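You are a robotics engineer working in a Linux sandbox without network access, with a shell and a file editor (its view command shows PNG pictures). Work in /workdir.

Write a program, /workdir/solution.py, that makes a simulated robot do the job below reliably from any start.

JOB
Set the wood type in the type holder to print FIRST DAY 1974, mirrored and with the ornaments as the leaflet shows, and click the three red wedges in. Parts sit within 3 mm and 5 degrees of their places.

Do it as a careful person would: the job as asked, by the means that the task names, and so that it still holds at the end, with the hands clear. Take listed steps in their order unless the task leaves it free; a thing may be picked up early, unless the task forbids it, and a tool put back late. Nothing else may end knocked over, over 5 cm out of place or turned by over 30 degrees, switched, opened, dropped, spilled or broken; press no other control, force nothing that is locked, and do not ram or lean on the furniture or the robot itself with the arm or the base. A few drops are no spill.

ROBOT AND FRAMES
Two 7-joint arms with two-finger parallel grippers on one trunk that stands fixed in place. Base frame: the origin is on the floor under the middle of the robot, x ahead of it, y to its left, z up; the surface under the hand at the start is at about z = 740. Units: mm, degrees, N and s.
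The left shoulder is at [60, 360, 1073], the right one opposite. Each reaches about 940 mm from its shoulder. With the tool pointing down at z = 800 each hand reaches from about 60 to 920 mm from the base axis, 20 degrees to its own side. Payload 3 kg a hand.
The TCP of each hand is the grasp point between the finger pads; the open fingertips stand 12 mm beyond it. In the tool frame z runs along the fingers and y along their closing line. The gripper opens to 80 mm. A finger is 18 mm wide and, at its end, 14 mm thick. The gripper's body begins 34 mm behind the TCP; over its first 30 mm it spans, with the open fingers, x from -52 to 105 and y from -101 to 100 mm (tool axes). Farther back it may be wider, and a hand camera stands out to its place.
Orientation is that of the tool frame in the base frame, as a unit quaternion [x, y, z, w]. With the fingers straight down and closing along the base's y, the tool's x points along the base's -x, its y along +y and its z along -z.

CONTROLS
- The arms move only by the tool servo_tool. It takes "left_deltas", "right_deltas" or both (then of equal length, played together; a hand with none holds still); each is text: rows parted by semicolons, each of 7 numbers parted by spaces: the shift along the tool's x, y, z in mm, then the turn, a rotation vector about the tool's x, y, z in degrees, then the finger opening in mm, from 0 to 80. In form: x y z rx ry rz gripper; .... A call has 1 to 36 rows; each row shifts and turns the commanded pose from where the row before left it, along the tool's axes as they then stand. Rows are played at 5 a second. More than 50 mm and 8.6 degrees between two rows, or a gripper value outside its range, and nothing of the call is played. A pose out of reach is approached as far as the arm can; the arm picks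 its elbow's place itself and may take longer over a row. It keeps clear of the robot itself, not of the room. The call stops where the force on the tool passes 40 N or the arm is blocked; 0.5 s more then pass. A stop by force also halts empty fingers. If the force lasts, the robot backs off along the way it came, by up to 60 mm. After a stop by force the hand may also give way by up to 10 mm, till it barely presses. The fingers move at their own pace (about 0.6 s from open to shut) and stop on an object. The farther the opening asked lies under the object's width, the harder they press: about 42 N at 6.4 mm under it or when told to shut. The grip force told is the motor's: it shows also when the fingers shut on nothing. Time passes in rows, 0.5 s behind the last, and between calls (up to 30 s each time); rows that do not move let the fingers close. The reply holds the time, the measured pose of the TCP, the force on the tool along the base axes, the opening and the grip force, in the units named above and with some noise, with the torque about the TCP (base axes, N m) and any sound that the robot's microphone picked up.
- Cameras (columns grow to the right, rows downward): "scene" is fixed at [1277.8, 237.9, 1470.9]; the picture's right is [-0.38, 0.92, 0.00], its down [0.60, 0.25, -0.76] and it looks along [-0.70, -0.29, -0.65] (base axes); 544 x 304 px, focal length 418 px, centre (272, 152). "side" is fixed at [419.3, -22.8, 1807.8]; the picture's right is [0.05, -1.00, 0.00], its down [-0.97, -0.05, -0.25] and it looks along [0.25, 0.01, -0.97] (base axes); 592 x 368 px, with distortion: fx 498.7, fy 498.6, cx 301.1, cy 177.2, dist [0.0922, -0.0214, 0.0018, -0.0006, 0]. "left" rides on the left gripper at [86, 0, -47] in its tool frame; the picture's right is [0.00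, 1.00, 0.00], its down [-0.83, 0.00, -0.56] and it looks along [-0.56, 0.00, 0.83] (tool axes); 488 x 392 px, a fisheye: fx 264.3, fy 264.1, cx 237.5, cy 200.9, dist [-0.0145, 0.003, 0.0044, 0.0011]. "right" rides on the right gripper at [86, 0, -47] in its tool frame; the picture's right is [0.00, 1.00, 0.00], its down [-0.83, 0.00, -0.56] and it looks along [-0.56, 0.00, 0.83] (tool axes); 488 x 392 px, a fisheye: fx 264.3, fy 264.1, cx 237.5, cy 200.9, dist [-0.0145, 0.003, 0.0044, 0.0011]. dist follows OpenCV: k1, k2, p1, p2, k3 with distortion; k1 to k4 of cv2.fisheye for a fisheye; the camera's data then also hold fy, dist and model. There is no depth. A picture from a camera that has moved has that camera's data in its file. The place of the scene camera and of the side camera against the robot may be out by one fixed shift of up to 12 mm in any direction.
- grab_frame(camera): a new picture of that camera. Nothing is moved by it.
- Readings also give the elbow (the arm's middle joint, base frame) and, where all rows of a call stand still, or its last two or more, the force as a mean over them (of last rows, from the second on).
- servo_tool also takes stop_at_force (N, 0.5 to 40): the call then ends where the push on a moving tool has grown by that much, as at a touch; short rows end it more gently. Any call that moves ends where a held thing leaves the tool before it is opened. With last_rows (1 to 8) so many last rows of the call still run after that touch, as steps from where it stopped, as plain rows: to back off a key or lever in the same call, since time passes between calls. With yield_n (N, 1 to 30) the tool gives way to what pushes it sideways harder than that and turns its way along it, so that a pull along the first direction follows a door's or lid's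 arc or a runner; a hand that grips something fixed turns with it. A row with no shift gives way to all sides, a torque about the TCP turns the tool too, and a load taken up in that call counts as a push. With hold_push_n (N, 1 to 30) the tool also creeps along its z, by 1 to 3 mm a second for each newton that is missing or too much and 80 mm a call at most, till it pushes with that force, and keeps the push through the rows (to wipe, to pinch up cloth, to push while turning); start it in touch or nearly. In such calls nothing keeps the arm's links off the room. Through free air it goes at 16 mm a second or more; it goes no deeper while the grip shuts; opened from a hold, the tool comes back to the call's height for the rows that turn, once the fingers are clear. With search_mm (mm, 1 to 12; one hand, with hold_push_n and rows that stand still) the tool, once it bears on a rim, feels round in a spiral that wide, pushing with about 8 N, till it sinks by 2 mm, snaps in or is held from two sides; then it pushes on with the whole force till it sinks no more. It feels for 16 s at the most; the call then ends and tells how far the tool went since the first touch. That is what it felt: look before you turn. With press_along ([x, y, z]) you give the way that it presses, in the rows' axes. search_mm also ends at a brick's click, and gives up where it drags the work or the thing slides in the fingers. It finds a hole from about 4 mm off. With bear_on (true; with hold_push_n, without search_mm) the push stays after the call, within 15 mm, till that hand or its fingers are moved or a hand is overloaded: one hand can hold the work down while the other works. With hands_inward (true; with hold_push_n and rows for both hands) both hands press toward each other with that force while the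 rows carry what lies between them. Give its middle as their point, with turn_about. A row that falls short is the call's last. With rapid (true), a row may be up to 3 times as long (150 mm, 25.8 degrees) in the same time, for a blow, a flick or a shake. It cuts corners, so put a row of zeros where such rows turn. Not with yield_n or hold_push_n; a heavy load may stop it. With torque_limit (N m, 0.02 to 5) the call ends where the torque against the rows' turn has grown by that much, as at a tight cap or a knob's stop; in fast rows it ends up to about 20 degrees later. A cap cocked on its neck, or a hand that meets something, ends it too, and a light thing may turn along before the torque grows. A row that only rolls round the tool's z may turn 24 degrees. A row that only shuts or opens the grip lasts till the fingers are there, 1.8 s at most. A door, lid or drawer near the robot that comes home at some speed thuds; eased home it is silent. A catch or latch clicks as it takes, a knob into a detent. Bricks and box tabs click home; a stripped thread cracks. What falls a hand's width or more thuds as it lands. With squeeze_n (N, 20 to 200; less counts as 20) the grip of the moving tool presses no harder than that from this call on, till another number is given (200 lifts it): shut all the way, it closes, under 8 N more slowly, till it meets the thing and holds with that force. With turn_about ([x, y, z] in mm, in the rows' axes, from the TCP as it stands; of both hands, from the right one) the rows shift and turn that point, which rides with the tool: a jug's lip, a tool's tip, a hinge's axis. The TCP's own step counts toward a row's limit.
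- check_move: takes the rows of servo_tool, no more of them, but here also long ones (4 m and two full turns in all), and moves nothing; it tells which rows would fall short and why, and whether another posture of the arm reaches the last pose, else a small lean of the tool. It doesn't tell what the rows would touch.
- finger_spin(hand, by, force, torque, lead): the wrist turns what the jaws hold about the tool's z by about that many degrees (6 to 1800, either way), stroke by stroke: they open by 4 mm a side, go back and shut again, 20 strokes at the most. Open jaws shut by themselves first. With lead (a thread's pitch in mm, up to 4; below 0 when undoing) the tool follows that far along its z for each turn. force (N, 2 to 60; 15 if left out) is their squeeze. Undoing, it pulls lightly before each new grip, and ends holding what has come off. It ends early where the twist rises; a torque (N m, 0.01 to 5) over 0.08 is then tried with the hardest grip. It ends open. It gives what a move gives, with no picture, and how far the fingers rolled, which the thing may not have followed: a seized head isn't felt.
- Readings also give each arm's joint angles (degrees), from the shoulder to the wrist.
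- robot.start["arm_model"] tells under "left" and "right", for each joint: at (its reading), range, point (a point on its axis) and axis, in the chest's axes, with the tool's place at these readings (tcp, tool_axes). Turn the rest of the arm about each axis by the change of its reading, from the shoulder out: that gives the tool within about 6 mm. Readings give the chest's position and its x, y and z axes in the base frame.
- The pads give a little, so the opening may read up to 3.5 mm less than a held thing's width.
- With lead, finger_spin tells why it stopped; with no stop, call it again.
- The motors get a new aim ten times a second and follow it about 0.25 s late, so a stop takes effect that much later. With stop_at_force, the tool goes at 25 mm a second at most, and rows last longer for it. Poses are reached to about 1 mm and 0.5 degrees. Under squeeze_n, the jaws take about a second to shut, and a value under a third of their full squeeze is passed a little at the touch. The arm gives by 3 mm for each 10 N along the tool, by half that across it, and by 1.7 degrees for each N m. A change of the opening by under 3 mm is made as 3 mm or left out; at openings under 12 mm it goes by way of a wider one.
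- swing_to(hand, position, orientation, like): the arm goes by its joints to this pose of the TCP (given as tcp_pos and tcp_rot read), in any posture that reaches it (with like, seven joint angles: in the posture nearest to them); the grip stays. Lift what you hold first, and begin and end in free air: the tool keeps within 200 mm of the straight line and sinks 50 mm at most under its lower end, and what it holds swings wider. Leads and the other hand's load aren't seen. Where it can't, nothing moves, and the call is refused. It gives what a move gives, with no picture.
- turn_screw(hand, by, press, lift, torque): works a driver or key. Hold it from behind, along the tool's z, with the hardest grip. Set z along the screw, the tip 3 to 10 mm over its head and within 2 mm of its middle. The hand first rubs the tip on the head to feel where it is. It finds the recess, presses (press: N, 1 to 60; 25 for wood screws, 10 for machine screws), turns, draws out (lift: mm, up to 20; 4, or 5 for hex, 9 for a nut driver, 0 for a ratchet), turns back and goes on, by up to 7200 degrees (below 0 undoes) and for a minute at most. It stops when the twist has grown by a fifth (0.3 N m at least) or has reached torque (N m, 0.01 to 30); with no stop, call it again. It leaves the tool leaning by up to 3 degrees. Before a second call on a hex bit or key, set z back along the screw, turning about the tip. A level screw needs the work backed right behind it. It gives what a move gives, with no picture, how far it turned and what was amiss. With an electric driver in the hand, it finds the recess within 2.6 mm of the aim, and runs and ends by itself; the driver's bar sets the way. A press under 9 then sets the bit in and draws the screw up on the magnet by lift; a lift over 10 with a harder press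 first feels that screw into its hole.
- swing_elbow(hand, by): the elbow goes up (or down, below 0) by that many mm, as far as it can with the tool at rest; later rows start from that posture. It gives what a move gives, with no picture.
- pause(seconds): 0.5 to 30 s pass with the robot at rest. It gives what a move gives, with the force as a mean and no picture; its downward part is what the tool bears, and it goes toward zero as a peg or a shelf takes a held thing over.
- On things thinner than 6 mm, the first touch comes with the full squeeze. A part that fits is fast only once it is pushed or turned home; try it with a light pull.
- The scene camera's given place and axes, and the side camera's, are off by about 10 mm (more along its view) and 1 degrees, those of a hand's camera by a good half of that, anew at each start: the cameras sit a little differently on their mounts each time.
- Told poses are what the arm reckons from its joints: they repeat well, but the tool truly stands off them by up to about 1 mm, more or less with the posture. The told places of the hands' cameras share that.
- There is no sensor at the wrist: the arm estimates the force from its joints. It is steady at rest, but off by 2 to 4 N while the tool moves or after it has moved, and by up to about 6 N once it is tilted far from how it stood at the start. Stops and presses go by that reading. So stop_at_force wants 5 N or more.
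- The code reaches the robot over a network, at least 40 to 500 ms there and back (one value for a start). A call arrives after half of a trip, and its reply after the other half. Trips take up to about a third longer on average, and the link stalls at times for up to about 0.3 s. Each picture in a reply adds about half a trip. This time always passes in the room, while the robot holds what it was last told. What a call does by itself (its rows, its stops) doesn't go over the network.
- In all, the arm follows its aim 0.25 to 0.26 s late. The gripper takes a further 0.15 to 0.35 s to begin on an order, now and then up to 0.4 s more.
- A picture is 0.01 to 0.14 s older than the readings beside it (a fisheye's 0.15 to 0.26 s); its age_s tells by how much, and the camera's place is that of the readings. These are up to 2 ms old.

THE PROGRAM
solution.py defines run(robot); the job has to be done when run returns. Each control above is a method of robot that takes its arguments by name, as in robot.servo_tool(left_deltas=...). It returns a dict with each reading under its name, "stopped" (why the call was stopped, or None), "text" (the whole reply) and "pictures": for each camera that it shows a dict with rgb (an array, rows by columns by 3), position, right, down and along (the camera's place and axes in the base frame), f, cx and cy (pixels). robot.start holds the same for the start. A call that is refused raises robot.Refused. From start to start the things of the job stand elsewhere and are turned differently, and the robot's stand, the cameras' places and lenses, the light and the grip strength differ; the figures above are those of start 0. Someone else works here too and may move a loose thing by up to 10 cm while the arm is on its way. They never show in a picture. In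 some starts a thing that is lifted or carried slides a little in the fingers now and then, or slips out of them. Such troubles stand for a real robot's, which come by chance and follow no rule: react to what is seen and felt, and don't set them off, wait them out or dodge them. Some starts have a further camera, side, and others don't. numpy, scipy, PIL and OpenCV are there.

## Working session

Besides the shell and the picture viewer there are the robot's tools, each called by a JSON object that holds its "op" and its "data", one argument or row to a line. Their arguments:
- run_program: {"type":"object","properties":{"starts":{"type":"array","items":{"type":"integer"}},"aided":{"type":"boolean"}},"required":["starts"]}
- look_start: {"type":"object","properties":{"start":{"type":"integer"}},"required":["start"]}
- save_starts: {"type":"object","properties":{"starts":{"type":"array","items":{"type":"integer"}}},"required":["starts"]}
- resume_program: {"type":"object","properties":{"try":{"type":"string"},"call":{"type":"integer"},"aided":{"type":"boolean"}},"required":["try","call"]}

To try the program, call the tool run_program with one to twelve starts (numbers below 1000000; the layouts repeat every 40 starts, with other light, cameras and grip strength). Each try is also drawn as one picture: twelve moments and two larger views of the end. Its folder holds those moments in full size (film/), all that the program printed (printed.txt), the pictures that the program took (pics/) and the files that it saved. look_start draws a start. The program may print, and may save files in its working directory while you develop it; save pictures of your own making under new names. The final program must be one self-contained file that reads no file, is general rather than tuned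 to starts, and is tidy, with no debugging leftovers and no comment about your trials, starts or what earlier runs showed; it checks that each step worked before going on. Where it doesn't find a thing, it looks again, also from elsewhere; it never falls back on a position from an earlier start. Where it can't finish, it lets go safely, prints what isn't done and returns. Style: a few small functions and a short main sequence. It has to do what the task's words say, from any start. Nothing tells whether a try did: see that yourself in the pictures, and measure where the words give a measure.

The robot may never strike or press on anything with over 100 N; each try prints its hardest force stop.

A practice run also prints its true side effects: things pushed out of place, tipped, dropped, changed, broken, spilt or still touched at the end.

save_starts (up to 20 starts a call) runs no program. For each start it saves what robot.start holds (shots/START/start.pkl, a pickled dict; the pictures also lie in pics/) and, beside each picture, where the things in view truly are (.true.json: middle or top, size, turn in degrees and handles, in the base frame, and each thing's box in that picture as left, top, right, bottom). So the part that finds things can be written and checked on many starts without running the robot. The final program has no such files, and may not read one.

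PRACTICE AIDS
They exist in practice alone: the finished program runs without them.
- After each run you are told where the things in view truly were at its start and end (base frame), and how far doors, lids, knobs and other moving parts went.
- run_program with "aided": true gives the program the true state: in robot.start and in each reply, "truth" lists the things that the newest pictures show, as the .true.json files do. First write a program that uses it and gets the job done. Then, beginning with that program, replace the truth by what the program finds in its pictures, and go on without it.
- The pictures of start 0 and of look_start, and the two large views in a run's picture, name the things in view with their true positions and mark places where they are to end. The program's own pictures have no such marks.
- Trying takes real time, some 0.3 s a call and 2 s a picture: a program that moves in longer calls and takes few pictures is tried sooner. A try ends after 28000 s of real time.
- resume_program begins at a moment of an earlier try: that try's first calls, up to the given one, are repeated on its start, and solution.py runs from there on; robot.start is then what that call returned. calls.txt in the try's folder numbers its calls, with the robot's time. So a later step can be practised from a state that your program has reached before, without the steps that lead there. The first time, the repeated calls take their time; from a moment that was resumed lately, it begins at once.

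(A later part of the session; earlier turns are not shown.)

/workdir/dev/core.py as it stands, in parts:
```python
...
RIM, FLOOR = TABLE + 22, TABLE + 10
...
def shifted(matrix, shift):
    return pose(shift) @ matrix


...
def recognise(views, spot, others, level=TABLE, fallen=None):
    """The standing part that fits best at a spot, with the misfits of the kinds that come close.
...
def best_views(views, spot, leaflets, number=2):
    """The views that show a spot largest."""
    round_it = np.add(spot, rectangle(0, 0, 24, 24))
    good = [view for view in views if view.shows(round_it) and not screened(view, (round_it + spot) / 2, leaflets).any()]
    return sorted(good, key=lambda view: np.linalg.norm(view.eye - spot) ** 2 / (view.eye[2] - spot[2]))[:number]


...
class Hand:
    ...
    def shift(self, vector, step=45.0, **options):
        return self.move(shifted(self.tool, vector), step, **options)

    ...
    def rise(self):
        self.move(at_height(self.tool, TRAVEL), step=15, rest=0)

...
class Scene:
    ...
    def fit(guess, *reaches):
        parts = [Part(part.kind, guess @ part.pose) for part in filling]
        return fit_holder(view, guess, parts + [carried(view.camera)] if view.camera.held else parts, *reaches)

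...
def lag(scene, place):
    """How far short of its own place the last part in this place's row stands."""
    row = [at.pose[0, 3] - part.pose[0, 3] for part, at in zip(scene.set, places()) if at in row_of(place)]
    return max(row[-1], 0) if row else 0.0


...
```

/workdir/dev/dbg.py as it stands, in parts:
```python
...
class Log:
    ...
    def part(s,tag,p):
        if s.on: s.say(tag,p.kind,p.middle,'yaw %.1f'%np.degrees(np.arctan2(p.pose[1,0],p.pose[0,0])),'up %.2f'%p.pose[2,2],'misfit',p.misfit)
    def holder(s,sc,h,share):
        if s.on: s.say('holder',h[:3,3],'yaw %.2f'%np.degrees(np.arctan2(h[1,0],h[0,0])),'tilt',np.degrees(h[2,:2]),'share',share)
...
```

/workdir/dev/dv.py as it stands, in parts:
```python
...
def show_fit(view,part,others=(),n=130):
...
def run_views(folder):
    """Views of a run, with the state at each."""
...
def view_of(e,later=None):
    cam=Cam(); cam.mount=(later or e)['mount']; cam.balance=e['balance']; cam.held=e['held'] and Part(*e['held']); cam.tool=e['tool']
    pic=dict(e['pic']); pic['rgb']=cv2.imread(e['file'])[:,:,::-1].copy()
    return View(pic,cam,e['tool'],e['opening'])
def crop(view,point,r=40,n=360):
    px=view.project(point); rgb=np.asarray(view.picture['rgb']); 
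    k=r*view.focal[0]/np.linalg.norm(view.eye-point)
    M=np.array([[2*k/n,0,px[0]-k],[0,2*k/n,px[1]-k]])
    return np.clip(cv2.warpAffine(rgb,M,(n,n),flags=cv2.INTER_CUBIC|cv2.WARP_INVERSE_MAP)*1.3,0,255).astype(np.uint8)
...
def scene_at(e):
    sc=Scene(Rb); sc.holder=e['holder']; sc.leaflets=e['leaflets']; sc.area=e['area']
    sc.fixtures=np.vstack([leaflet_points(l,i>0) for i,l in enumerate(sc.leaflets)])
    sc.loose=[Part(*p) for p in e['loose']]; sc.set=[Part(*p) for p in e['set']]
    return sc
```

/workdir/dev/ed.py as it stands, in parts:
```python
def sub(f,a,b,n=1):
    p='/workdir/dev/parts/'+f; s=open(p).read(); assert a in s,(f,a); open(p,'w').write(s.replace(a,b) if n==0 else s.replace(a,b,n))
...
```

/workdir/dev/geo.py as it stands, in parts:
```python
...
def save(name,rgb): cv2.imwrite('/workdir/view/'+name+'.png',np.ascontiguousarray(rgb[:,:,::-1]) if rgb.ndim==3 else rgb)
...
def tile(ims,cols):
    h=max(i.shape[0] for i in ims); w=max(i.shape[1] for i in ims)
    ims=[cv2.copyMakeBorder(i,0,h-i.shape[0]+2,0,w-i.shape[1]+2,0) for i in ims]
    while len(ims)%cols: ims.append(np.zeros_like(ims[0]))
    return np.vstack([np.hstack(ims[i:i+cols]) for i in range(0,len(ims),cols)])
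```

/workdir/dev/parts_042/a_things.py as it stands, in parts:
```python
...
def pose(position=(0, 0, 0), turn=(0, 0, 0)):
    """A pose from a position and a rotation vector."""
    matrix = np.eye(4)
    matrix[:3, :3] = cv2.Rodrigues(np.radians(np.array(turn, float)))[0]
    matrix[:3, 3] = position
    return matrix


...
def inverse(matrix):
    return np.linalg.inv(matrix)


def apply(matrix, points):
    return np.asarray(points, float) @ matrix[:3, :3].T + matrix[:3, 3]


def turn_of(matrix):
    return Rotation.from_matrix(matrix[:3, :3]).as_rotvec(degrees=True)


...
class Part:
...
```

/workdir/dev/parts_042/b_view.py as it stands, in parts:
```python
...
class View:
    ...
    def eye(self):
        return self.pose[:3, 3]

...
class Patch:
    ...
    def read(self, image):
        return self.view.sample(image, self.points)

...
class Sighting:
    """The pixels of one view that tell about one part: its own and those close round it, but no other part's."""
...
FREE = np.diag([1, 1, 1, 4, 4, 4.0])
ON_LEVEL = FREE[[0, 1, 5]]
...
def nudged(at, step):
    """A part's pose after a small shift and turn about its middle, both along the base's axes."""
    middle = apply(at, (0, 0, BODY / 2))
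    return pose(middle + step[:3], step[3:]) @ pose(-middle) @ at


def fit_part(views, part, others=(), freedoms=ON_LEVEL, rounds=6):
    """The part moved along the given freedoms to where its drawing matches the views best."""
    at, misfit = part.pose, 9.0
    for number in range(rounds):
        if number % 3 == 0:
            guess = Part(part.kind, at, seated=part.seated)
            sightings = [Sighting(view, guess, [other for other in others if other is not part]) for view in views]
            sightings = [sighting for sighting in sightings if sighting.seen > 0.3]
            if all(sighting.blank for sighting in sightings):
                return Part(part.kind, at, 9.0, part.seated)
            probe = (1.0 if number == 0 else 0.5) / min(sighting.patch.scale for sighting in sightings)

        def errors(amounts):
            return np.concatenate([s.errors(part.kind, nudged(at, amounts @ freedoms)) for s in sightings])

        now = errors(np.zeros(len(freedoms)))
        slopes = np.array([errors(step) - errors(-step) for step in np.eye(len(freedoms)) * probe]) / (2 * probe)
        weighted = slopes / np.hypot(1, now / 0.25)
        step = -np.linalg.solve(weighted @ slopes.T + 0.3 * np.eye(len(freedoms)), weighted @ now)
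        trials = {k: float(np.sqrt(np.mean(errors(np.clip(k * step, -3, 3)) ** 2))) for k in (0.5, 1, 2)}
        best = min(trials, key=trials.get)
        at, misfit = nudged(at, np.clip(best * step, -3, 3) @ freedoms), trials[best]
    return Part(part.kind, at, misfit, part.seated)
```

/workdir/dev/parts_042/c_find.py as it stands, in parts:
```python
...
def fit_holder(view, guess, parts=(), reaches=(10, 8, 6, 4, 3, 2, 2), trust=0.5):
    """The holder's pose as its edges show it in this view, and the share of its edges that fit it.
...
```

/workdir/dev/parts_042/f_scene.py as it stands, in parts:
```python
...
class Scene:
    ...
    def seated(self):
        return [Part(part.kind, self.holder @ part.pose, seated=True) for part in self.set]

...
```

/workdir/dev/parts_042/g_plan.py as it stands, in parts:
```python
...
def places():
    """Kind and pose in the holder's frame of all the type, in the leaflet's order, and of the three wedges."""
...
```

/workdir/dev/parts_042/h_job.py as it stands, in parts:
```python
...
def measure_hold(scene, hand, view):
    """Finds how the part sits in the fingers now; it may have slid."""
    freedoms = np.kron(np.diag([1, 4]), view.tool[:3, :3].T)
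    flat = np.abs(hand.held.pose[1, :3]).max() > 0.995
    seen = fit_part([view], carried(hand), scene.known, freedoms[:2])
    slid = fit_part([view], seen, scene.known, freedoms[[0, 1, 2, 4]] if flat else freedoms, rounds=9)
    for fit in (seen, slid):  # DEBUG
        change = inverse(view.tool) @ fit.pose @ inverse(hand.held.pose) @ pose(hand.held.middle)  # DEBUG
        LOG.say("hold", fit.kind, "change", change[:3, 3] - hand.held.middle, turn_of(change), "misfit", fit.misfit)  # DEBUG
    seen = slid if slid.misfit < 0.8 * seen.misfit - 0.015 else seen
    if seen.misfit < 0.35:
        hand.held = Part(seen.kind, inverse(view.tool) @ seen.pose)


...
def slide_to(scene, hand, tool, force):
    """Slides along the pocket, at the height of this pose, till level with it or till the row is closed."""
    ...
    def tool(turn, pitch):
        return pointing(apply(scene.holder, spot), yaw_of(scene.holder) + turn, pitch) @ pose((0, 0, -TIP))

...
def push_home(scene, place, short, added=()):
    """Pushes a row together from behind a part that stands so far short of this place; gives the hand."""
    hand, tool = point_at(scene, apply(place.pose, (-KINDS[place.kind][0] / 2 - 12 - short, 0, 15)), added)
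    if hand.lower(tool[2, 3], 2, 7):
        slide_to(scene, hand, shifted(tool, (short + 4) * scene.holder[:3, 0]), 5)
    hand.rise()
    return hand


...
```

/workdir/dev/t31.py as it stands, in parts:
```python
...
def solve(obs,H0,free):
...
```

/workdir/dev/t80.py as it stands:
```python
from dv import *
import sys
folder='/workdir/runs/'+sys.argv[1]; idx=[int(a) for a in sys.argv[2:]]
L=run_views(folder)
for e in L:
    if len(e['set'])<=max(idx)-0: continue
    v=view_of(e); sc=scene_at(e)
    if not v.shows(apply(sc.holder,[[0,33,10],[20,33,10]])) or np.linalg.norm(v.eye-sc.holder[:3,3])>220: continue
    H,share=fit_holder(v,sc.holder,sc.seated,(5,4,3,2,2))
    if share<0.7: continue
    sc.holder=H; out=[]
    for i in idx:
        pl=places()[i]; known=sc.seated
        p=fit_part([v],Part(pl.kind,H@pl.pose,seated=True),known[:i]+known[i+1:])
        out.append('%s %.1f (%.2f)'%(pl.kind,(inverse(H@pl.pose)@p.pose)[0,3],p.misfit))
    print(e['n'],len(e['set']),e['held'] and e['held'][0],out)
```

```bash
cd /workdir/dev; cat > t90.py <<'EOF'
from dv import *
L=run_views('/workdir/runs/042_start157')
ims=[]
for n in (113,115,116,118,120,121):
    e=next(e for e in L if e['n']==n); v=view_of(e); sc=scene_at(e)
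    ims.append(crop(v,apply(sc.holder,(-5,0,5)),45,420))
save(tile(ims,3),'a') if False else cv2.imwrite('/workdir/view/a.png',np.vstack([np.hstack(ims[:3]),np.hstack(ims[3:])])[:,:,::-1])
ims=[]
for n in (65,66,67,68,69,86):
    e=next(e for e in L if e['n']==n); v=view_of(e); sc=scene_at(e)
    ims.append(crop(v,apply(sc.holder,(50,-33,5)),35,420))
cv2.imwrite('/workdir/view/b.png',np.vstack([np.hstack(ims[:3]),np.hstack(ims[3:])])[:,:,::-1])
EOF
python t90.py; python t80.py 042_start157 7 8 | tail -40
```

```text
73 10 None ['Y -0.3 (0.14)', 'horn -0.7 (0.12)']
74 10 None ['Y -0.1 (0.20)', 'horn -0.2 (0.11)']
75 10 None ['Y -0.2 (0.11)', 'horn -0.5 (0.11)']
76 10 None ['Y -0.3 (0.14)', 'horn -0.7 (0.12)']
77 10 None ['Y -0.2 (0.20)', 'horn -0.2 (0.10)']
78 10 None ['Y -0.1 (0.10)', 'horn -0.5 (0.11)']
79 10 None ['Y -0.3 (0.15)', 'horn -0.6 (0.12)']
80 10 None ['Y -0.1 (0.20)', 'horn -0.3 (0.10)']
81 10 None ['Y -0.2 (0.10)', 'horn -0.5 (0.11)']
82 10 None ['Y -0.3 (0.14)', 'horn -0.7 (0.12)']
83 10 None ['Y -0.1 (0.20)', 'horn -0.2 (0.11)']
84 10 None ['Y -0.2 (0.09)', 'horn -0.5 (0.10)']
85 10 None ['Y -0.3 (0.12)', 'horn -0.6 (0.12)']
86 10 None ['Y -0.3 (0.23)', 'horn -0.2 (0.10)']
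88 11 9 ['Y -0.2 (0.19)', 'horn -0.5 (0.14)']
89 11 None ['Y -0.2 (0.20)', 'horn -0.6 (0.13)']
90 12 None ['Y -0.2 (0.12)', 'horn -0.4 (0.08)']
93 12 7 ['Y -0.5 (0.24)', 'horn -0.8 (0.14)']
94 12 None ['Y 0.7 (0.24)', 'horn -0.2 (0.13)']
98 13 4 ['Y 0.7 (0.24)', 'horn -0.1 (0.13)']
99 13 None ['Y 0.6 (0.23)', 'horn -0.1 (0.14)']
101 14 star ['Y 0.7 (0.26)', 'horn -0.2 (0.15)']
102 14 None ['Y 0.8 (0.26)', 'horn -0.2 (0.15)']
108 16 None ['Y 0.8 (0.27)', 'horn -0.1 (0.17)']
110 16 wedge ['Y 0.7 (0.28)', 'horn -0.1 (0.15)']
111 16 None ['Y 0.7 (0.28)', 'horn -0.2 (0.14)']
112 17 None ['Y 0.6 (0.28)', 'horn -0.2 (0.15)']
113 17 None ['Y 0.4 (0.17)', 'horn -0.3 (0.15)']
115 17 wedge ['Y -1.8 (0.18)', 'horn 2.0 (0.39)']
116 17 wedge ['Y -1.6 (0.20)', 'horn 2.2 (0.39)']
118 17 None ['Y -1.3 (0.28)', 'horn 2.3 (0.39)']
120 17 wedge ['Y 0.6 (0.24)', 'horn 0.9 (0.12)']
121 17 None ['Y 0.6 (0.21)', 'horn 0.8 (0.14)']
122 18 None ['Y 0.6 (0.24)', 'horn 1.0 (0.14)']
123 18 None ['Y 0.8 (0.29)', 'horn 1.0 (0.19)']
125 18 wedge ['Y 0.8 (0.24)', 'horn 1.0 (0.16)']
126 18 None ['Y 0.8 (0.24)', 'horn 1.0 (0.16)']
127 19 None ['Y 0.8 (0.27)', 'horn 1.0 (0.18)']
128 19 None ['Y 1.1 (0.13)', 'horn 1.4 (0.13)']
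129 19 None ['Y 0.6 (0.19)', 'horn 0.9 (0.13)']
```

View /workdir/view/a.png

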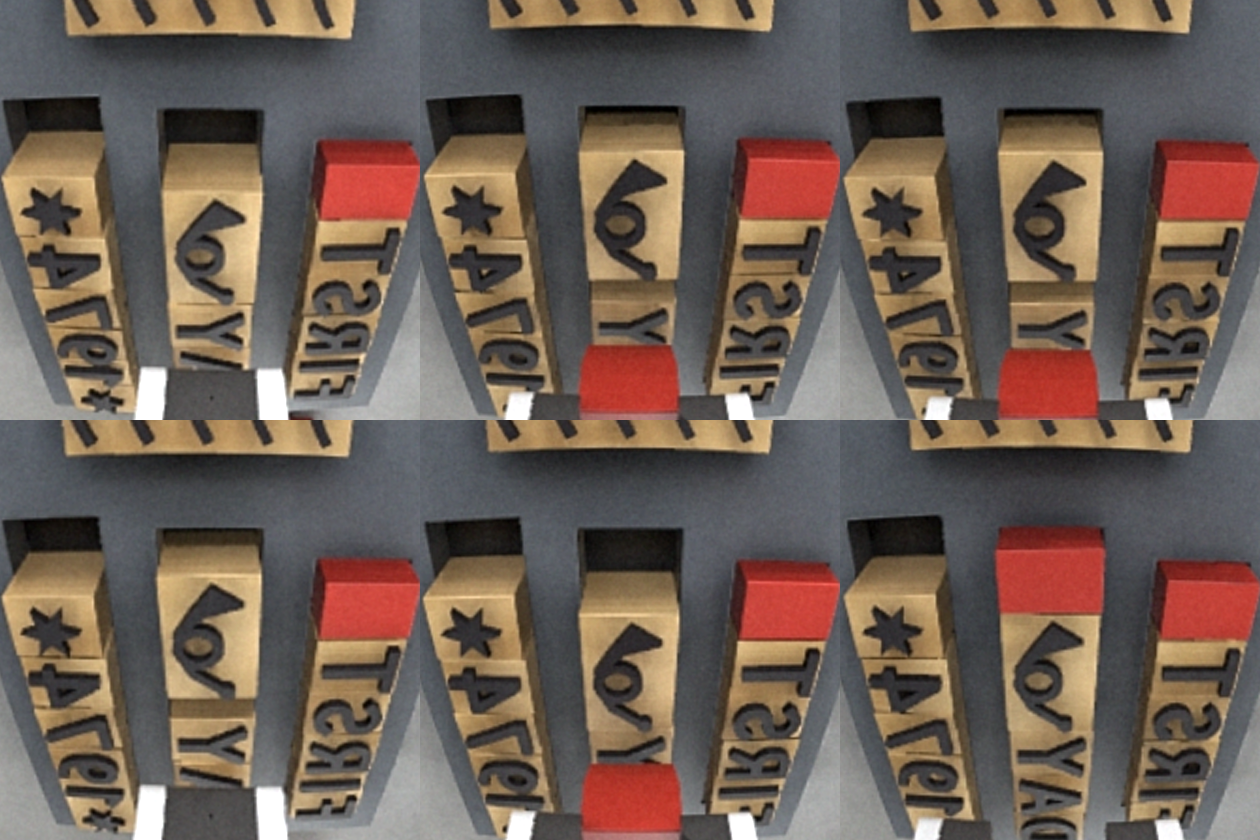

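View /workdir/view/b.png

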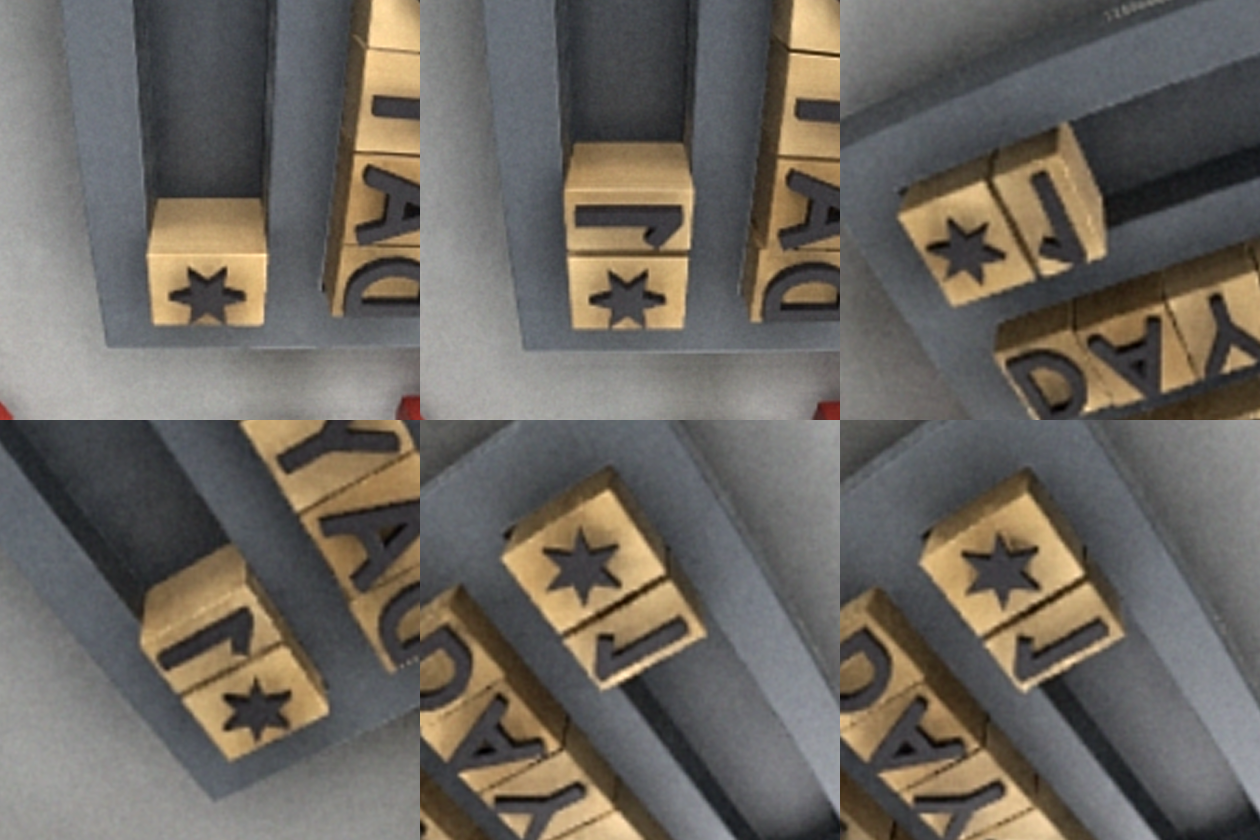

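```bash
cd /workdir/dev; cat > t91.py <<'EOF'
from dv import *
L=run_views('/workdir/runs/042_start157')
def at(n):
    e=next(e for e in L if e['n']==n); v=view_of(e); sc=scene_at(e)
    H,share=fit_holder(v,sc.holder,sc.seated,(5,4,3,2,2)); sc.holder=H
    return v,sc
ims=[]
for n in (115,118):
    v,sc=at(n); pl=places()[8]; known=[p for i,p in enumerate(sc.seated) if i!=8]
    best=min((fit_part([v],Part('horn',sc.holder@pl.pose@pose((dx,0,dz),(0,t,0)),seated=True),known,FREE,rounds=12) for dx in (-6,-3,0) for dz in (0,5,10) for t in (-10,0,10)),key=lambda p:p.misfit)
    m=inverse(sc.holder@pl.pose)@best.pose; print(n,m[:3,3],turn_of(m),best.misfit)
    ims.append(show_fit(v,best,known,260))
for n in (66,67,69):
    v,sc=at(n); pl=places()[10]
    p=fit_part([v],Part('1',sc.holder@pl.pose,seated=True),sc.known); m=inverse(sc.holder@pl.pose)@p.pose; print(n,m[:3,3],turn_of(m),p.misfit)
    ims.append(show_fit(v,p,sc.known,260))
    s=fit_part([v],sc.seated[9],[p]); m=inverse(sc.holder@places()[9].pose)@s.pose; print(' star',m[:3,3],turn_of(m),s.misfit)
cv2.imwrite('/workdir/view/a.png',np.hstack(ims)[:,:,::-1])
EOF
python t91.py
```

```text
115 [-7.29 -0.03 -0.55] [-0.99 -2.15  1.17] 0.10216116501038838
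118 [-7.56  0.2  -0.44] [-0.45 -2.    1.32] 0.106801103789725
66 [-0.35  0.2   0.  ] [-0.   -0.   -1.85] 0.2939237890153434
 star [-1.32  0.24 -0.  ] [0.   0.   0.15] 0.06026878988546641
67 [0.24 2.33 0.  ] [ 0.  -0.  -1.6] 0.36043533046213644
 star [-1.65 -0.44  0.  ] [-0.    0.    0.43] 0.07171204724115049
69 [-2.   -0.02  0.  ] [-0.    0.   -0.29] 0.08537959113261234
 star [-1.28 -0.1  -0.  ] [-0.   0.  -0.1] 0.09168925759799078
```

View /workdir/view/a.png

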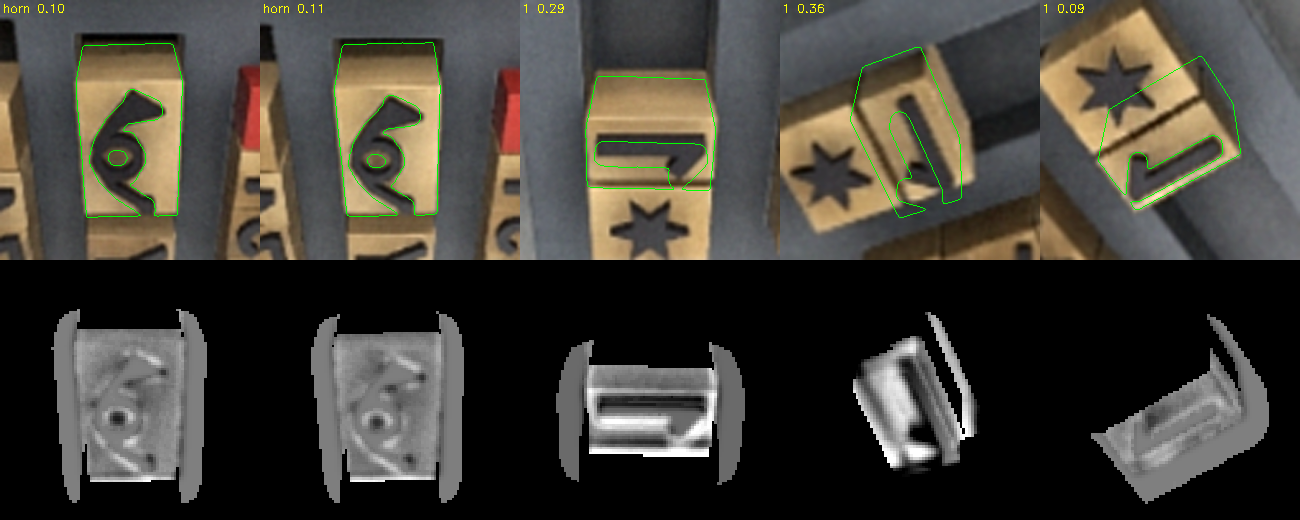

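```bash
cd /workdir/dev; cat ed.py; python - <<'EOF'
from ed import *
import re
p='/workdir/dev/parts/b_view.py'; s=open(p).read()
i=s.index('def fit_part(')
s=s[:i]+'''def errors_of(sightings, kind, at):
    return np.concatenate([sighting.errors(kind, at) for sighting in sightings])


def best_of(sightings, kind, poses):
    """The misfit and the pose of the one among the poses that matches the sightings best."""
    fits = [(float(np.sqrt(np.mean(errors_of(sightings, kind, at) ** 2))), at) for at in poses]
    return min(fits, key=lambda fit: fit[0])


def refined(sightings, kind, at, freedoms, probe):
    """The misfit and the pose after one Gauss-Newton step along the freedoms."""
    def errors(step):
        return errors_of(sightings, kind, nudged(at, step))

    now = errors(np.zeros(6))
    slopes = np.array([errors(step) - errors(-step) for step in freedoms * probe]) / (2 * probe)
    weighted = slopes / np.hypot(1, now / 0.25)
    step = -np.linalg.solve(weighted @ slopes.T + 0.3 * np.eye(len(freedoms)), weighted @ now)
    return best_of(sightings, kind, [nudged(at, np.clip(k * step, -3, 3) @ freedoms) for k in (0.5, 1, 2)])


def fit_part(views, part, others=(), freedoms=ON_LEVEL, stages=2):
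    """The part moved along the given freedoms to where its drawing matches the views best."""
    at, misfit, others = part.pose, 9.0, [other for other in others if other is not part]
    for stage in range(stages):
        sightings = [Sighting(view, Part(part.kind, at, seated=part.seated), others) for view in views]
        sightings = [sighting for sighting in sightings if sighting.seen > 0.3]
        if all(sighting.blank for sighting in sightings):
            return Part(part.kind, at, 9.0, part.seated)
        if stage == 0:
            shifts = product((0, -1.5, 1.5, -3, 3), repeat=2)
            _, at = best_of(sightings, part.kind, [nudged(at, shift @ freedoms[:2]) for shift in shifts])
        probe = (0.5 if stage else 1.0) / min(sighting.patch.scale for sighting in sightings)
        for _ in range(3):
            misfit, at = refined(sightings, part.kind, at, freedoms, probe)
    return Part(part.kind, at, misfit, part.seated)


'''
open(p,'w').write(s)
for f in ('d_parts','h_job'):
    p=f'/workdir/dev/parts/{f}.py'; s=open(p).read(); s=s.replace('rounds=9','stages=3'); open(p,'w').write(s)
p='/workdir/dev/parts/h_job.py'; s=open(p).read()
old='''        slide_to(scene, hand, shifted(tool, (short + 4) * scene.holder[:3, 0]), 5)
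    hand.rise()
'''
new='''        slide_to(scene, hand, shifted(tool, (short + 4) * scene.holder[:3, 0]), 5)
        hand.shift(-5 * scene.holder[:3, 0])
    hand.rise()
'''
assert old in s; s=s.replace(old,new); open(p,'w').write(s)
EOF
cp core.py old_core.py; sh build.sh
cat > t92.py <<'EOF'
from dv import *
import old_core as O, re
from multiprocessing import Pool
def job(folder):
    L=run_views(folder); txt=open(folder+'/debug.txt').read().split('\n'); out=[]; n=None; t=[0,0]
    for line in txt:
        m=re.search(r' view (\d+) ',line)
        if m: n=int(m.group(1))
        if ' seat ' in line:
            e=next(e for e in L if e['n']==n); v=view_of(e); sc=scene_at(e); pl=places()[len(sc.set)]
            parts=sc.seated+[Part(pl.kind,sc.holder@pl.pose)]
            sc.holder=fit_holder(v,sc.holder,parts,(5,4,3,2,2))[0]
            r=[]
            for k,f in enumerate((O.fit_part,fit_part)):
                t0=time.time(); p=f([v],Part(pl.kind,sc.holder@pl.pose,seated=True),sc.known); t[k]+=time.time()-t0
                r.append((p.misfit,(inverse(sc.holder@pl.pose)@p.pose)[:2,3]))
            out.append(('seat',folder[-7:],n,pl.kind,r))
        if ' hold ' in line and (not out or out[-1][2]!=n):
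            e=next(e for e in L if e['n']==n); v=view_of(e); sc=scene_at(e); c=Part(e['held'][0],e['tool']@e['held'][1])
            fr=np.kron(np.diag([1,4]),v.tool[:3,:3].T); r=[]
            for f in (O.fit_part,fit_part):
                p=f([v],c,sc.known,fr[:2]); r.append((p.misfit,v.tool[:3,:2].T@(p.middle-c.middle)))
            out.append(('hold',folder[-7:],n,c.kind,r))
    return out,t
if __name__=='__main__':
    cv2.setNumThreads(1)
    res=Pool(4).map(job,sorted(glob.glob('/workdir/runs/04[12]_*')))
    print(np.sum([t for _,t in res],axis=0))
    rows=[r for o,_ in res for r in o]
    for what in ('seat','hold'):
        R=[r for r in rows if r[0]==what]; print(what,len(R),np.percentile([r[4][0][0] for r in R],[50,90,99,100]),np.percentile([r[4][1][0] for r in R],[50,90,99,100]))
        for r in R:
            if np.abs(r[4][0][1]-r[4][1][1]).max()>0.5 or r[4][1][0]>0.2: print(r[1:4],'%.2f'%r[4][0][0],r[4][0][1],'->','%.2f'%r[4][1][0],r[4][1][1])
EOF
nproc; OMP_NUM_THREADS=1 OPENBLAS_NUM_THREADS=1 timeout 550 python t92.py
```

```text
def sub(f,a,b,n=1):
    p='/workdir/dev/parts/'+f; s=open(p).read(); assert a in s,(f,a); open(p,'w').write(s.replace(a,b) if n==0 else s.replace(a,b,n))
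def between(f,a,b,new):
    p='/workdir/dev/parts/'+f; s=open(p).read(); i=s.index(a); j=s.index(b,i+1) if b else len(s); open(p,'w').write(s[:i]+new+s[j:])
2
[62.22 84.82]
seat 229 [0.11 0.16 0.2  0.32] [0.11 0.16 0.2  0.32]
('tart155', 84, 'star') 0.32 [2.07 0.1 ] -> 0.32 [2.28 0.13]
('tart157', 66, '1') 0.29 [-0.33  0.21] -> 0.29 [-0.33  0.21]
('tart162', 77, '1') 0.20 [ 0.44 -0.32] -> 0.20 [ 0.44 -0.32]
hold 271 [0.05 0.09 0.14 0.19] [0.05 0.09 0.14 0.19]
('tart161', 92, 'wedge') 0.10 [ 3.72 -0.06] -> 0.10 [ 4.28 -0.05]
```

```bash
cd /workdir/dev; python - <<'EOF'
from ed import *
sub('b_view.py','''        if stage == 0:
            shifts = product((0, -1.5, 1.5, -3, 3), repeat=2)
            _, at = best_of(sightings, part.kind, [nudged(at, shift @ freedoms[:2]) for shift in shifts])
''','')
EOF
sh build.sh; cat > t93.py <<'EOF'
from dv import *
import core
for folder,n,ex in (('042_start157',66,(67,68,69)),('042_start155',84,(85,86,87))):
    L=run_views('/workdir/runs/'+folder)
    e=next(e for e in L if e['n']==n); v=view_of(e); sc=scene_at(e); pl=places()[len(sc.set)]
    sc.holder=fit_holder(v,sc.holder,sc.seated+[Part(pl.kind,sc.holder@pl.pose)],(5,4,3,2,2))[0]
    print(folder,'lag',lag(sc,pl))
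    for d in (0,-1,-2,-3,-4,-6):
        p=fit_part([v],Part(pl.kind,sc.holder@pl.pose@pose((d,0,0)),seated=True),sc.known); print(d,(inverse(sc.holder@pl.pose)@p.pose)[:2,3],p.misfit)
    vs=[view_of(next(e for e in L if e['n']==k)) for k in ex]
    orig=core.fit_part
    def spy(views,part,*a,**k):
        p=orig(views,part,*a,**k); m0,m=(inverse(sc.holder@pl.pose)@q.pose for q in (part,p)); print('   ',m0[:3,3],turn_of(m0).round(),'->',m[:3,3],turn_of(m).round(),'%.2f'%p.misfit); return p
    core.fit_part=spy
    spot=apply(sc.holder@pl.pose,(-6,0,10))
    recognise(best_views(vs,spot,sc.leaflets,3),spot,sc.known,FLOOR,pl.kind)
    core.fit_part=orig
EOF
python t93.py
```

```text
042_start157 lag 1.9065664200882964
0 [-0.33  0.21] 0.2928904247571806
-1 [-1.8   0.24] 0.15787824893399297
-2 [-1.92  0.29] 0.11136977769643588
-3 [-1.89  0.28] 0.10683905053131647
-4 [-1.92  0.28] 0.11762359371076535
-6 [-1.95  0.26] 0.08110298845673154
    [-2.56 10.3  10.22] [ -15. -119.  120.] -> [-4.14 10.94 10.23] [  -5. -125.  125.] 0.31
    [-7.14 -8.1  10.24] [ 15. 120. 119.] -> [-5.56 -9.01 10.24] [  3. 126. 126.] 0.31
    [-7.14 -8.1  10.24] [-90.  11. -11.] -> [-5.58 -9.2  10.24] [-90.   2.  -2.] 0.30
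    [-3.13  3.56 -0.07] [  -0.   -0. -180.] -> [-4.68  1.13 -0.07] [  0.   0. 179.] 0.28
    [-8.75  2.48 -0.06] [-0.  0.  0.] -> [-11.27   1.58  -0.06] [-0.  0. -2.] 0.33
    [-4.52  9.98 10.23] [90.  0.  0.] -> [-3.45  9.79 10.23] [90. -0. -0.] 0.31
    [-2.9  -0.43 22.93] [180.   1.  -0.] -> [-1.08 -0.9  22.93] [180.  -1.  -0.] 0.30
    [-2.9  -0.43 22.93] [   1. -180.    0.] -> [-1.1  -0.83 22.93] [  -0. -180.    0.] 0.30
    [-1.52 -9.88 10.24] [-88. -24.  24.] -> [ -1.57 -10.04  10.24] [-88. -24.  24.] 0.34
    [-10.28   7.47  10.23] [ -30.  110. -110.] -> [-5.81  9.   10.23] [ -13.  121. -121.] 0.33
    [-2.65 -7.64 10.24] [  30. -110. -110.] -> [-3.62 -7.71 10.24] [  23. -115. -115.] 0.32
    [ 4.71 -6.21  5.73] [-111.   29.  111.] -> [ 9.24 -3.31  5.73] [-119.   16.  119.] 0.36
042_start155 lag 0.5602080835576722
0 [2.07 0.1 ] 0.31505352880097787
-1 [1.07 0.12] 0.31452102021959283
-2 [0.53 0.02] 0.31484199525033957
-3 [-0.11  0.08] 0.30858259693216844
-4 [-0.68  0.07] 0.3053968124831867
-6 [-3.9  -0.17] 0.315632309282061
    [-1.73  1.88 10.51] [-69. -69.  69.] -> [-2.41  0.28 10.51] [-70. -67.  67.] 0.31
    [-22.13   1.92  10.52] [69. 69. 69.] -> [-22.54   1.77  10.52] [71. 66. 66.] 0.33
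    [-21.35   3.22   8.32] [ 0. 90. -0.] -> [-21.01   3.04   8.32] [ 0. 90. -0.] 0.34
    [-12.7    0.61  23.21] [-127. -127.   -0.] -> [-13.42  -0.09  23.21] [-125. -129.   -0.] 0.30
    [-10.06  10.24  10.52] [90. -0. -0.] -> [-10.1    9.8   10.52] [90. -1. -1.] 0.28
    [-11.22  11.28   8.32] [ 69. -69.  69.] -> [-10.58  10.36   8.32] [ 68. -70.  68.] 0.30
    [-1.17  2.09  8.31] [-127.    0.  127.] -> [-1.07 -0.08  8.3 ] [-126.    2.  126.] 0.30
    [-11.39  -8.09   8.3 ] [-69. -69. -69.] -> [-11.45  -9.79   8.3 ] [-71. -68. -71.] 0.30
    [-11.91 -11.15  10.5 ] [  0. 127. 127.] -> [-11.07 -10.65  10.5 ] [  3. 126. 126.] 0.29
    [-12.87  -0.96  23.21] [  -0. -180.   -0.] -> [-10.72  -0.98  23.21] [  -5. -180.   -0.] 0.31
    [-12.87  -0.96  23.21] [ -69. -166.   -0.] -> [-12.74  -0.47  23.21] [ -56. -171.   -0.] 0.34
    [-19.02  -9.15  10.5 ] [ 42. 101. 101.] -> [-14.76 -10.39  10.5 ] [ 19. 117. 117.] 0.31
```

```bash
cd /workdir/dev; grep -n 'seat star' ../runs/042_start155/debug.txt; awk '/seat star/{c++} c==1{n++} {a[NR]=$0} END{}' ../runs/042_start155/debug.txt; N=$(grep -n 'view 84 ' ../runs/042_start155/debug.txt | cut -d: -f1); sed -n "$((N-14)),$((N+45))p" ../runs/042_start155/debug.txt | cut -c1-200; cat > t90.py <<'EOF'
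from dv import *
L=run_views('/workdir/runs/042_start155')
ims=[]
for n in (83,84,85,86,87,90):
    e=next(e for e in L if e['n']==n); v=view_of(e); sc=scene_at(e)
    ims.append(crop(v,apply(sc.holder,(-5,-33,5)),40,380))
cv2.imwrite('/workdir/view/b.png',np.vstack([np.hstack(ims[:3]),np.hstack(ims[3:])])[:,:,::-1])
EOF
python t90.py
```

```text
408: 580 seat star [-1.99 -0.13  0.  ] yaw -0.04 misfit 0.06
583: 805 seat star [ 2.07  0.1  -0.  ] yaw 1.52 misfit 0.32
620: 911 seat star [ 0.1   0.48 -0.  ] yaw 0.43 misfit 0.07
 793   move l [625.36 -49.35 810.  ] hd -90 err [0.14 0.15 0.1 ] w 19.7 F [-0.2  0.2 -0.2] t 642.70  
 794 view 83 left elbow [338.9, 267.0, 1214.9]
 794 holder [658.61  -9.72 762.27] yaw -89.95 tilt [ 0.03 -0.04] share 0.95
 795 hold star change [ 1.09  0.35 -0.  ] [-0. -0. -0.] misfit 0.06
 795 hold star change [-0.15  0.35  1.07] [-0.    0.68 -0.  ] misfit 0.06
 795 aim 0.44 drop 8.00
 797   move l [624.87   1.02 805.29] hd -90 err [ 0.03  0.68 -0.39] w 19.7 F [ 1.2 -0.9  1.2] t 645.00  
 799   move l [624.9    1.7  786.29] hd -90 err [ 0.1  -1.   -0.69] w 19.7 F [-1.3 -0.5  1.4] t 647.70 {'stop_at_force': 5} 
 801   move l [625.    -2.94 786.29] hd -90 err [-0.2   0.64  0.71] w 19.7 F [-0.9  0.2 -0.5] t 649.30 {'stop_at_force': 7} 
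 802   move l [624.8   -2.94 786.29] hd -90 err [ 0.1   0.24 -0.49] w 19.7 F [-1.2  0.2  0.5] t 650.20 {'stop_at_force': 7} 
 802 slid to -0.24 z -0.49
 802   move l [624.9  -2.7 785.8] hd -90 err [-0.7 -0.8  0.3] w 23.5 F [-0.9  0.   0.5] t 651.40  
 803   move l [624.2  -3.5 810. ] hd -90 err [ 0.5  1.1 -0.9] w 23.5 F [-0.5 -1.  -0.8] t 652.30  
 804   move l [624.91 -50.04 810.  ] hd -90 err [-0.41 -0.86  0.7 ] w 23.5 F [-0.1 -1.   0. ] t 653.90  
 805 view 84 left elbow [339.9, 268.0, 1213.0]
 805 holder [658.5   -9.8  761.76] yaw -89.89 tilt [ 0.03 -0.07] share 0.84
 805 seat star [ 2.07  0.1  -0.  ] yaw 1.52 misfit 0.32
 807   move l [650.22 -12.97 830.  ] hd -32 err [ 0.28  0.17 -0.1 ] w 79.4 F [-0.4 -1.8  0.3] t 656.70  
 808 view 85 left elbow [326.0, 264.0, 1235.9]
 810   move l [605.05 -19.09 830.  ] hd -132 err [ 0.25  0.49 -0.1 ] w 79.4 F [ 0.2 -1.5 -0.3] t 660.40  
 812 view 86 left elbow [336.0, 307.1, 1240.0]
 816   move l [645.09  24.93 830.  ] hd 48 err [ 0.71 -0.43 -0.1 ] w 79.4 F [-0.3 -3.1 -0.9] t 666.00  
 818 view 87 left elbow [303.1, 249.0, 1262.1]
 839 examined star [624.66   7.33 760.3 ] yaw -91.6 up 0.00 misfit 0.28
 856 note star [624.78   7.75 761.59] yaw 90.0 up 0.66 misfit 0.07
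 856 approach star right Grip(heading=270, pitch=-39, roll=0, depth=5, ahead=2, aside=0.0)
 877   move l [350. 500. 980.] hd 0 err [-0.5 -0.8  1.7] w 79.4 F [ 0.2 -2.1 -0.4] t 698.50  
 881   move r [624.96  42.58 810.  ] hd 90 err [ 0.04 -0.78 -1.1 ] w 29.5 F [-1.2 -0.3  0.6] t 702.50  
 882 view 88 right elbow [322.0, -167.9, 1105.2]
 883 note star [624.71   7.19 761.59] yaw 90.7 up 0.66 misfit 0.06
 884   move r [624.57  25.55 789.66] hd 90 err [-0.27  0.15  0.24] w 29.5 F [ 0.3 -0.1  1.3] t 704.60  
 885   move r [624.37  16.71 778.8 ] hd 91 err [ 0.13  0.29 -0.9 ] w 29.5 F [ 0.5 -0.9  2. ] t 705.90 {'stop_at_force': 8} 
 887   move r [624.5  17.  777.9] hd 91 err [0.  0.  0.1] w 19.7 F [ 0.4 -1.   1.8] t 707.70  
 889   move r [624.2   42.98 810.  ] hd 91 err [-0.2  -0.58 -0.2 ] w 19.7 F [-0.3 -0.2  1. ] t 708.80  
 889 aim 0.43 drop 9.11
 892   move r [625.04  35.77 810.  ] hd 90 err [0.16 0.43 0.9 ] w 19.7 F [ 0.  -1.4  0.9] t 711.50  
 894 view 89 right elbow [366.9, -350.0, 1183.0]
 894 holder [658.46  -9.04 762.08] yaw -90.00 tilt [0.11 0.  ] share 0.90
 894 hold star change [0.57 0.03 0.  ] [-0.  0.  0.] misfit 0.06
 894 hold star change [ 1.05  0.02 -0.58] [ 0.   -2.09 -0.  ] misfit 0.05
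 894 aim 0.43 drop 9.02
 896   move r [625.09  -3.11 805.38] hd 90 err [ 0.51 -0.09  0.32] w 19.7 F [-0.6  0.4  0.6] t 713.50  
 898   move r [625.09  -3.11 805.38] hd 90 err [-0.89  0.51 -0.48] w 19.7 F [ 0.  -0.2  0. ] t 715.00  
 900   move r [625.09  -3.11 805.38] hd 90 err [ 0.01 -0.29  0.02] w 19.7 F [-0.2  0.4  0.4] t 716.50  
 904   move r [625.1   -3.4  787.41] hd 90 err [ 0.1   0.6  -0.71] w 19.7 F [-0.7  0.4  1.6] t 719.30 {'stop_at_force': 5} 
 906   move r [625.2   -7.07 787.41] hd 90 err [ 0.2  -0.33  0.39] w 19.7 F [-0.9  0.2  0.7] t 720.80 {'stop_at_force': 7} 
 906 slid to 0.33 z 0.39
 907   move r [625.4  -7.4 787.8] hd 90 err [0.  0.  0.1] w 23.8 F [-0.8  0.2  0.8] t 722.00  
 908   move r [625.4  -7.4 810. ] hd 90 err [-0.2 -0.5  0.3] w 23.8 F [-0.2  0.6  1.7] t 722.90  
 909 elbow [361.8, -379.2, 1197.0] [311.0, -268.0, 1260.8]
 910   move r [625.09  37.19 810.  ] hd 90 err [-0.49 -0.29 -0.6 ] w 23.8 F [-1.5 -0.2  1.4] t 725.80  
 911 view 90 right elbow [314.0, -247.0, 1245.0]
 911 holder [658.59  -9.61 762.12] yaw -90.05 tilt [0.06 0.1 ] share 0.87
 911 seat star [ 0.1   0.48 -0.  ] yaw 0.43 misfit 0.07
 911 approach waves right Grip(heading=0, pitch=0, roll=0, depth=4.2, ahead=0.0, aside=0.0)
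 914   move r [ 726.54 -168.04  810.  ] hd 124 err [ 0.46 -0.06  0.  ] w 59.8 F [-0.2  0.   1.6] t 729.10  
 915 view 91 right elbow [342.9, -326.0, 1233.1]
 918 note waves [ 726.38 -167.39  750.2 ] yaw 124.0 up 1.00 misfit 0.09
 921   move r [ 726.38 -167.39  781.4 ] hd 124 err [0.32 0.29 0.1 ] w 59.8 F [-0.8 -0.2  2.1] t 732.90  
 923   move r [ 726.7 -167.1  768.2] hd 124 err [-0.2 -0.2 -0.3] w 59.8 F [-1.1 -0.3  2.1] t 734.20 {'stop_at_force': 8} 
```

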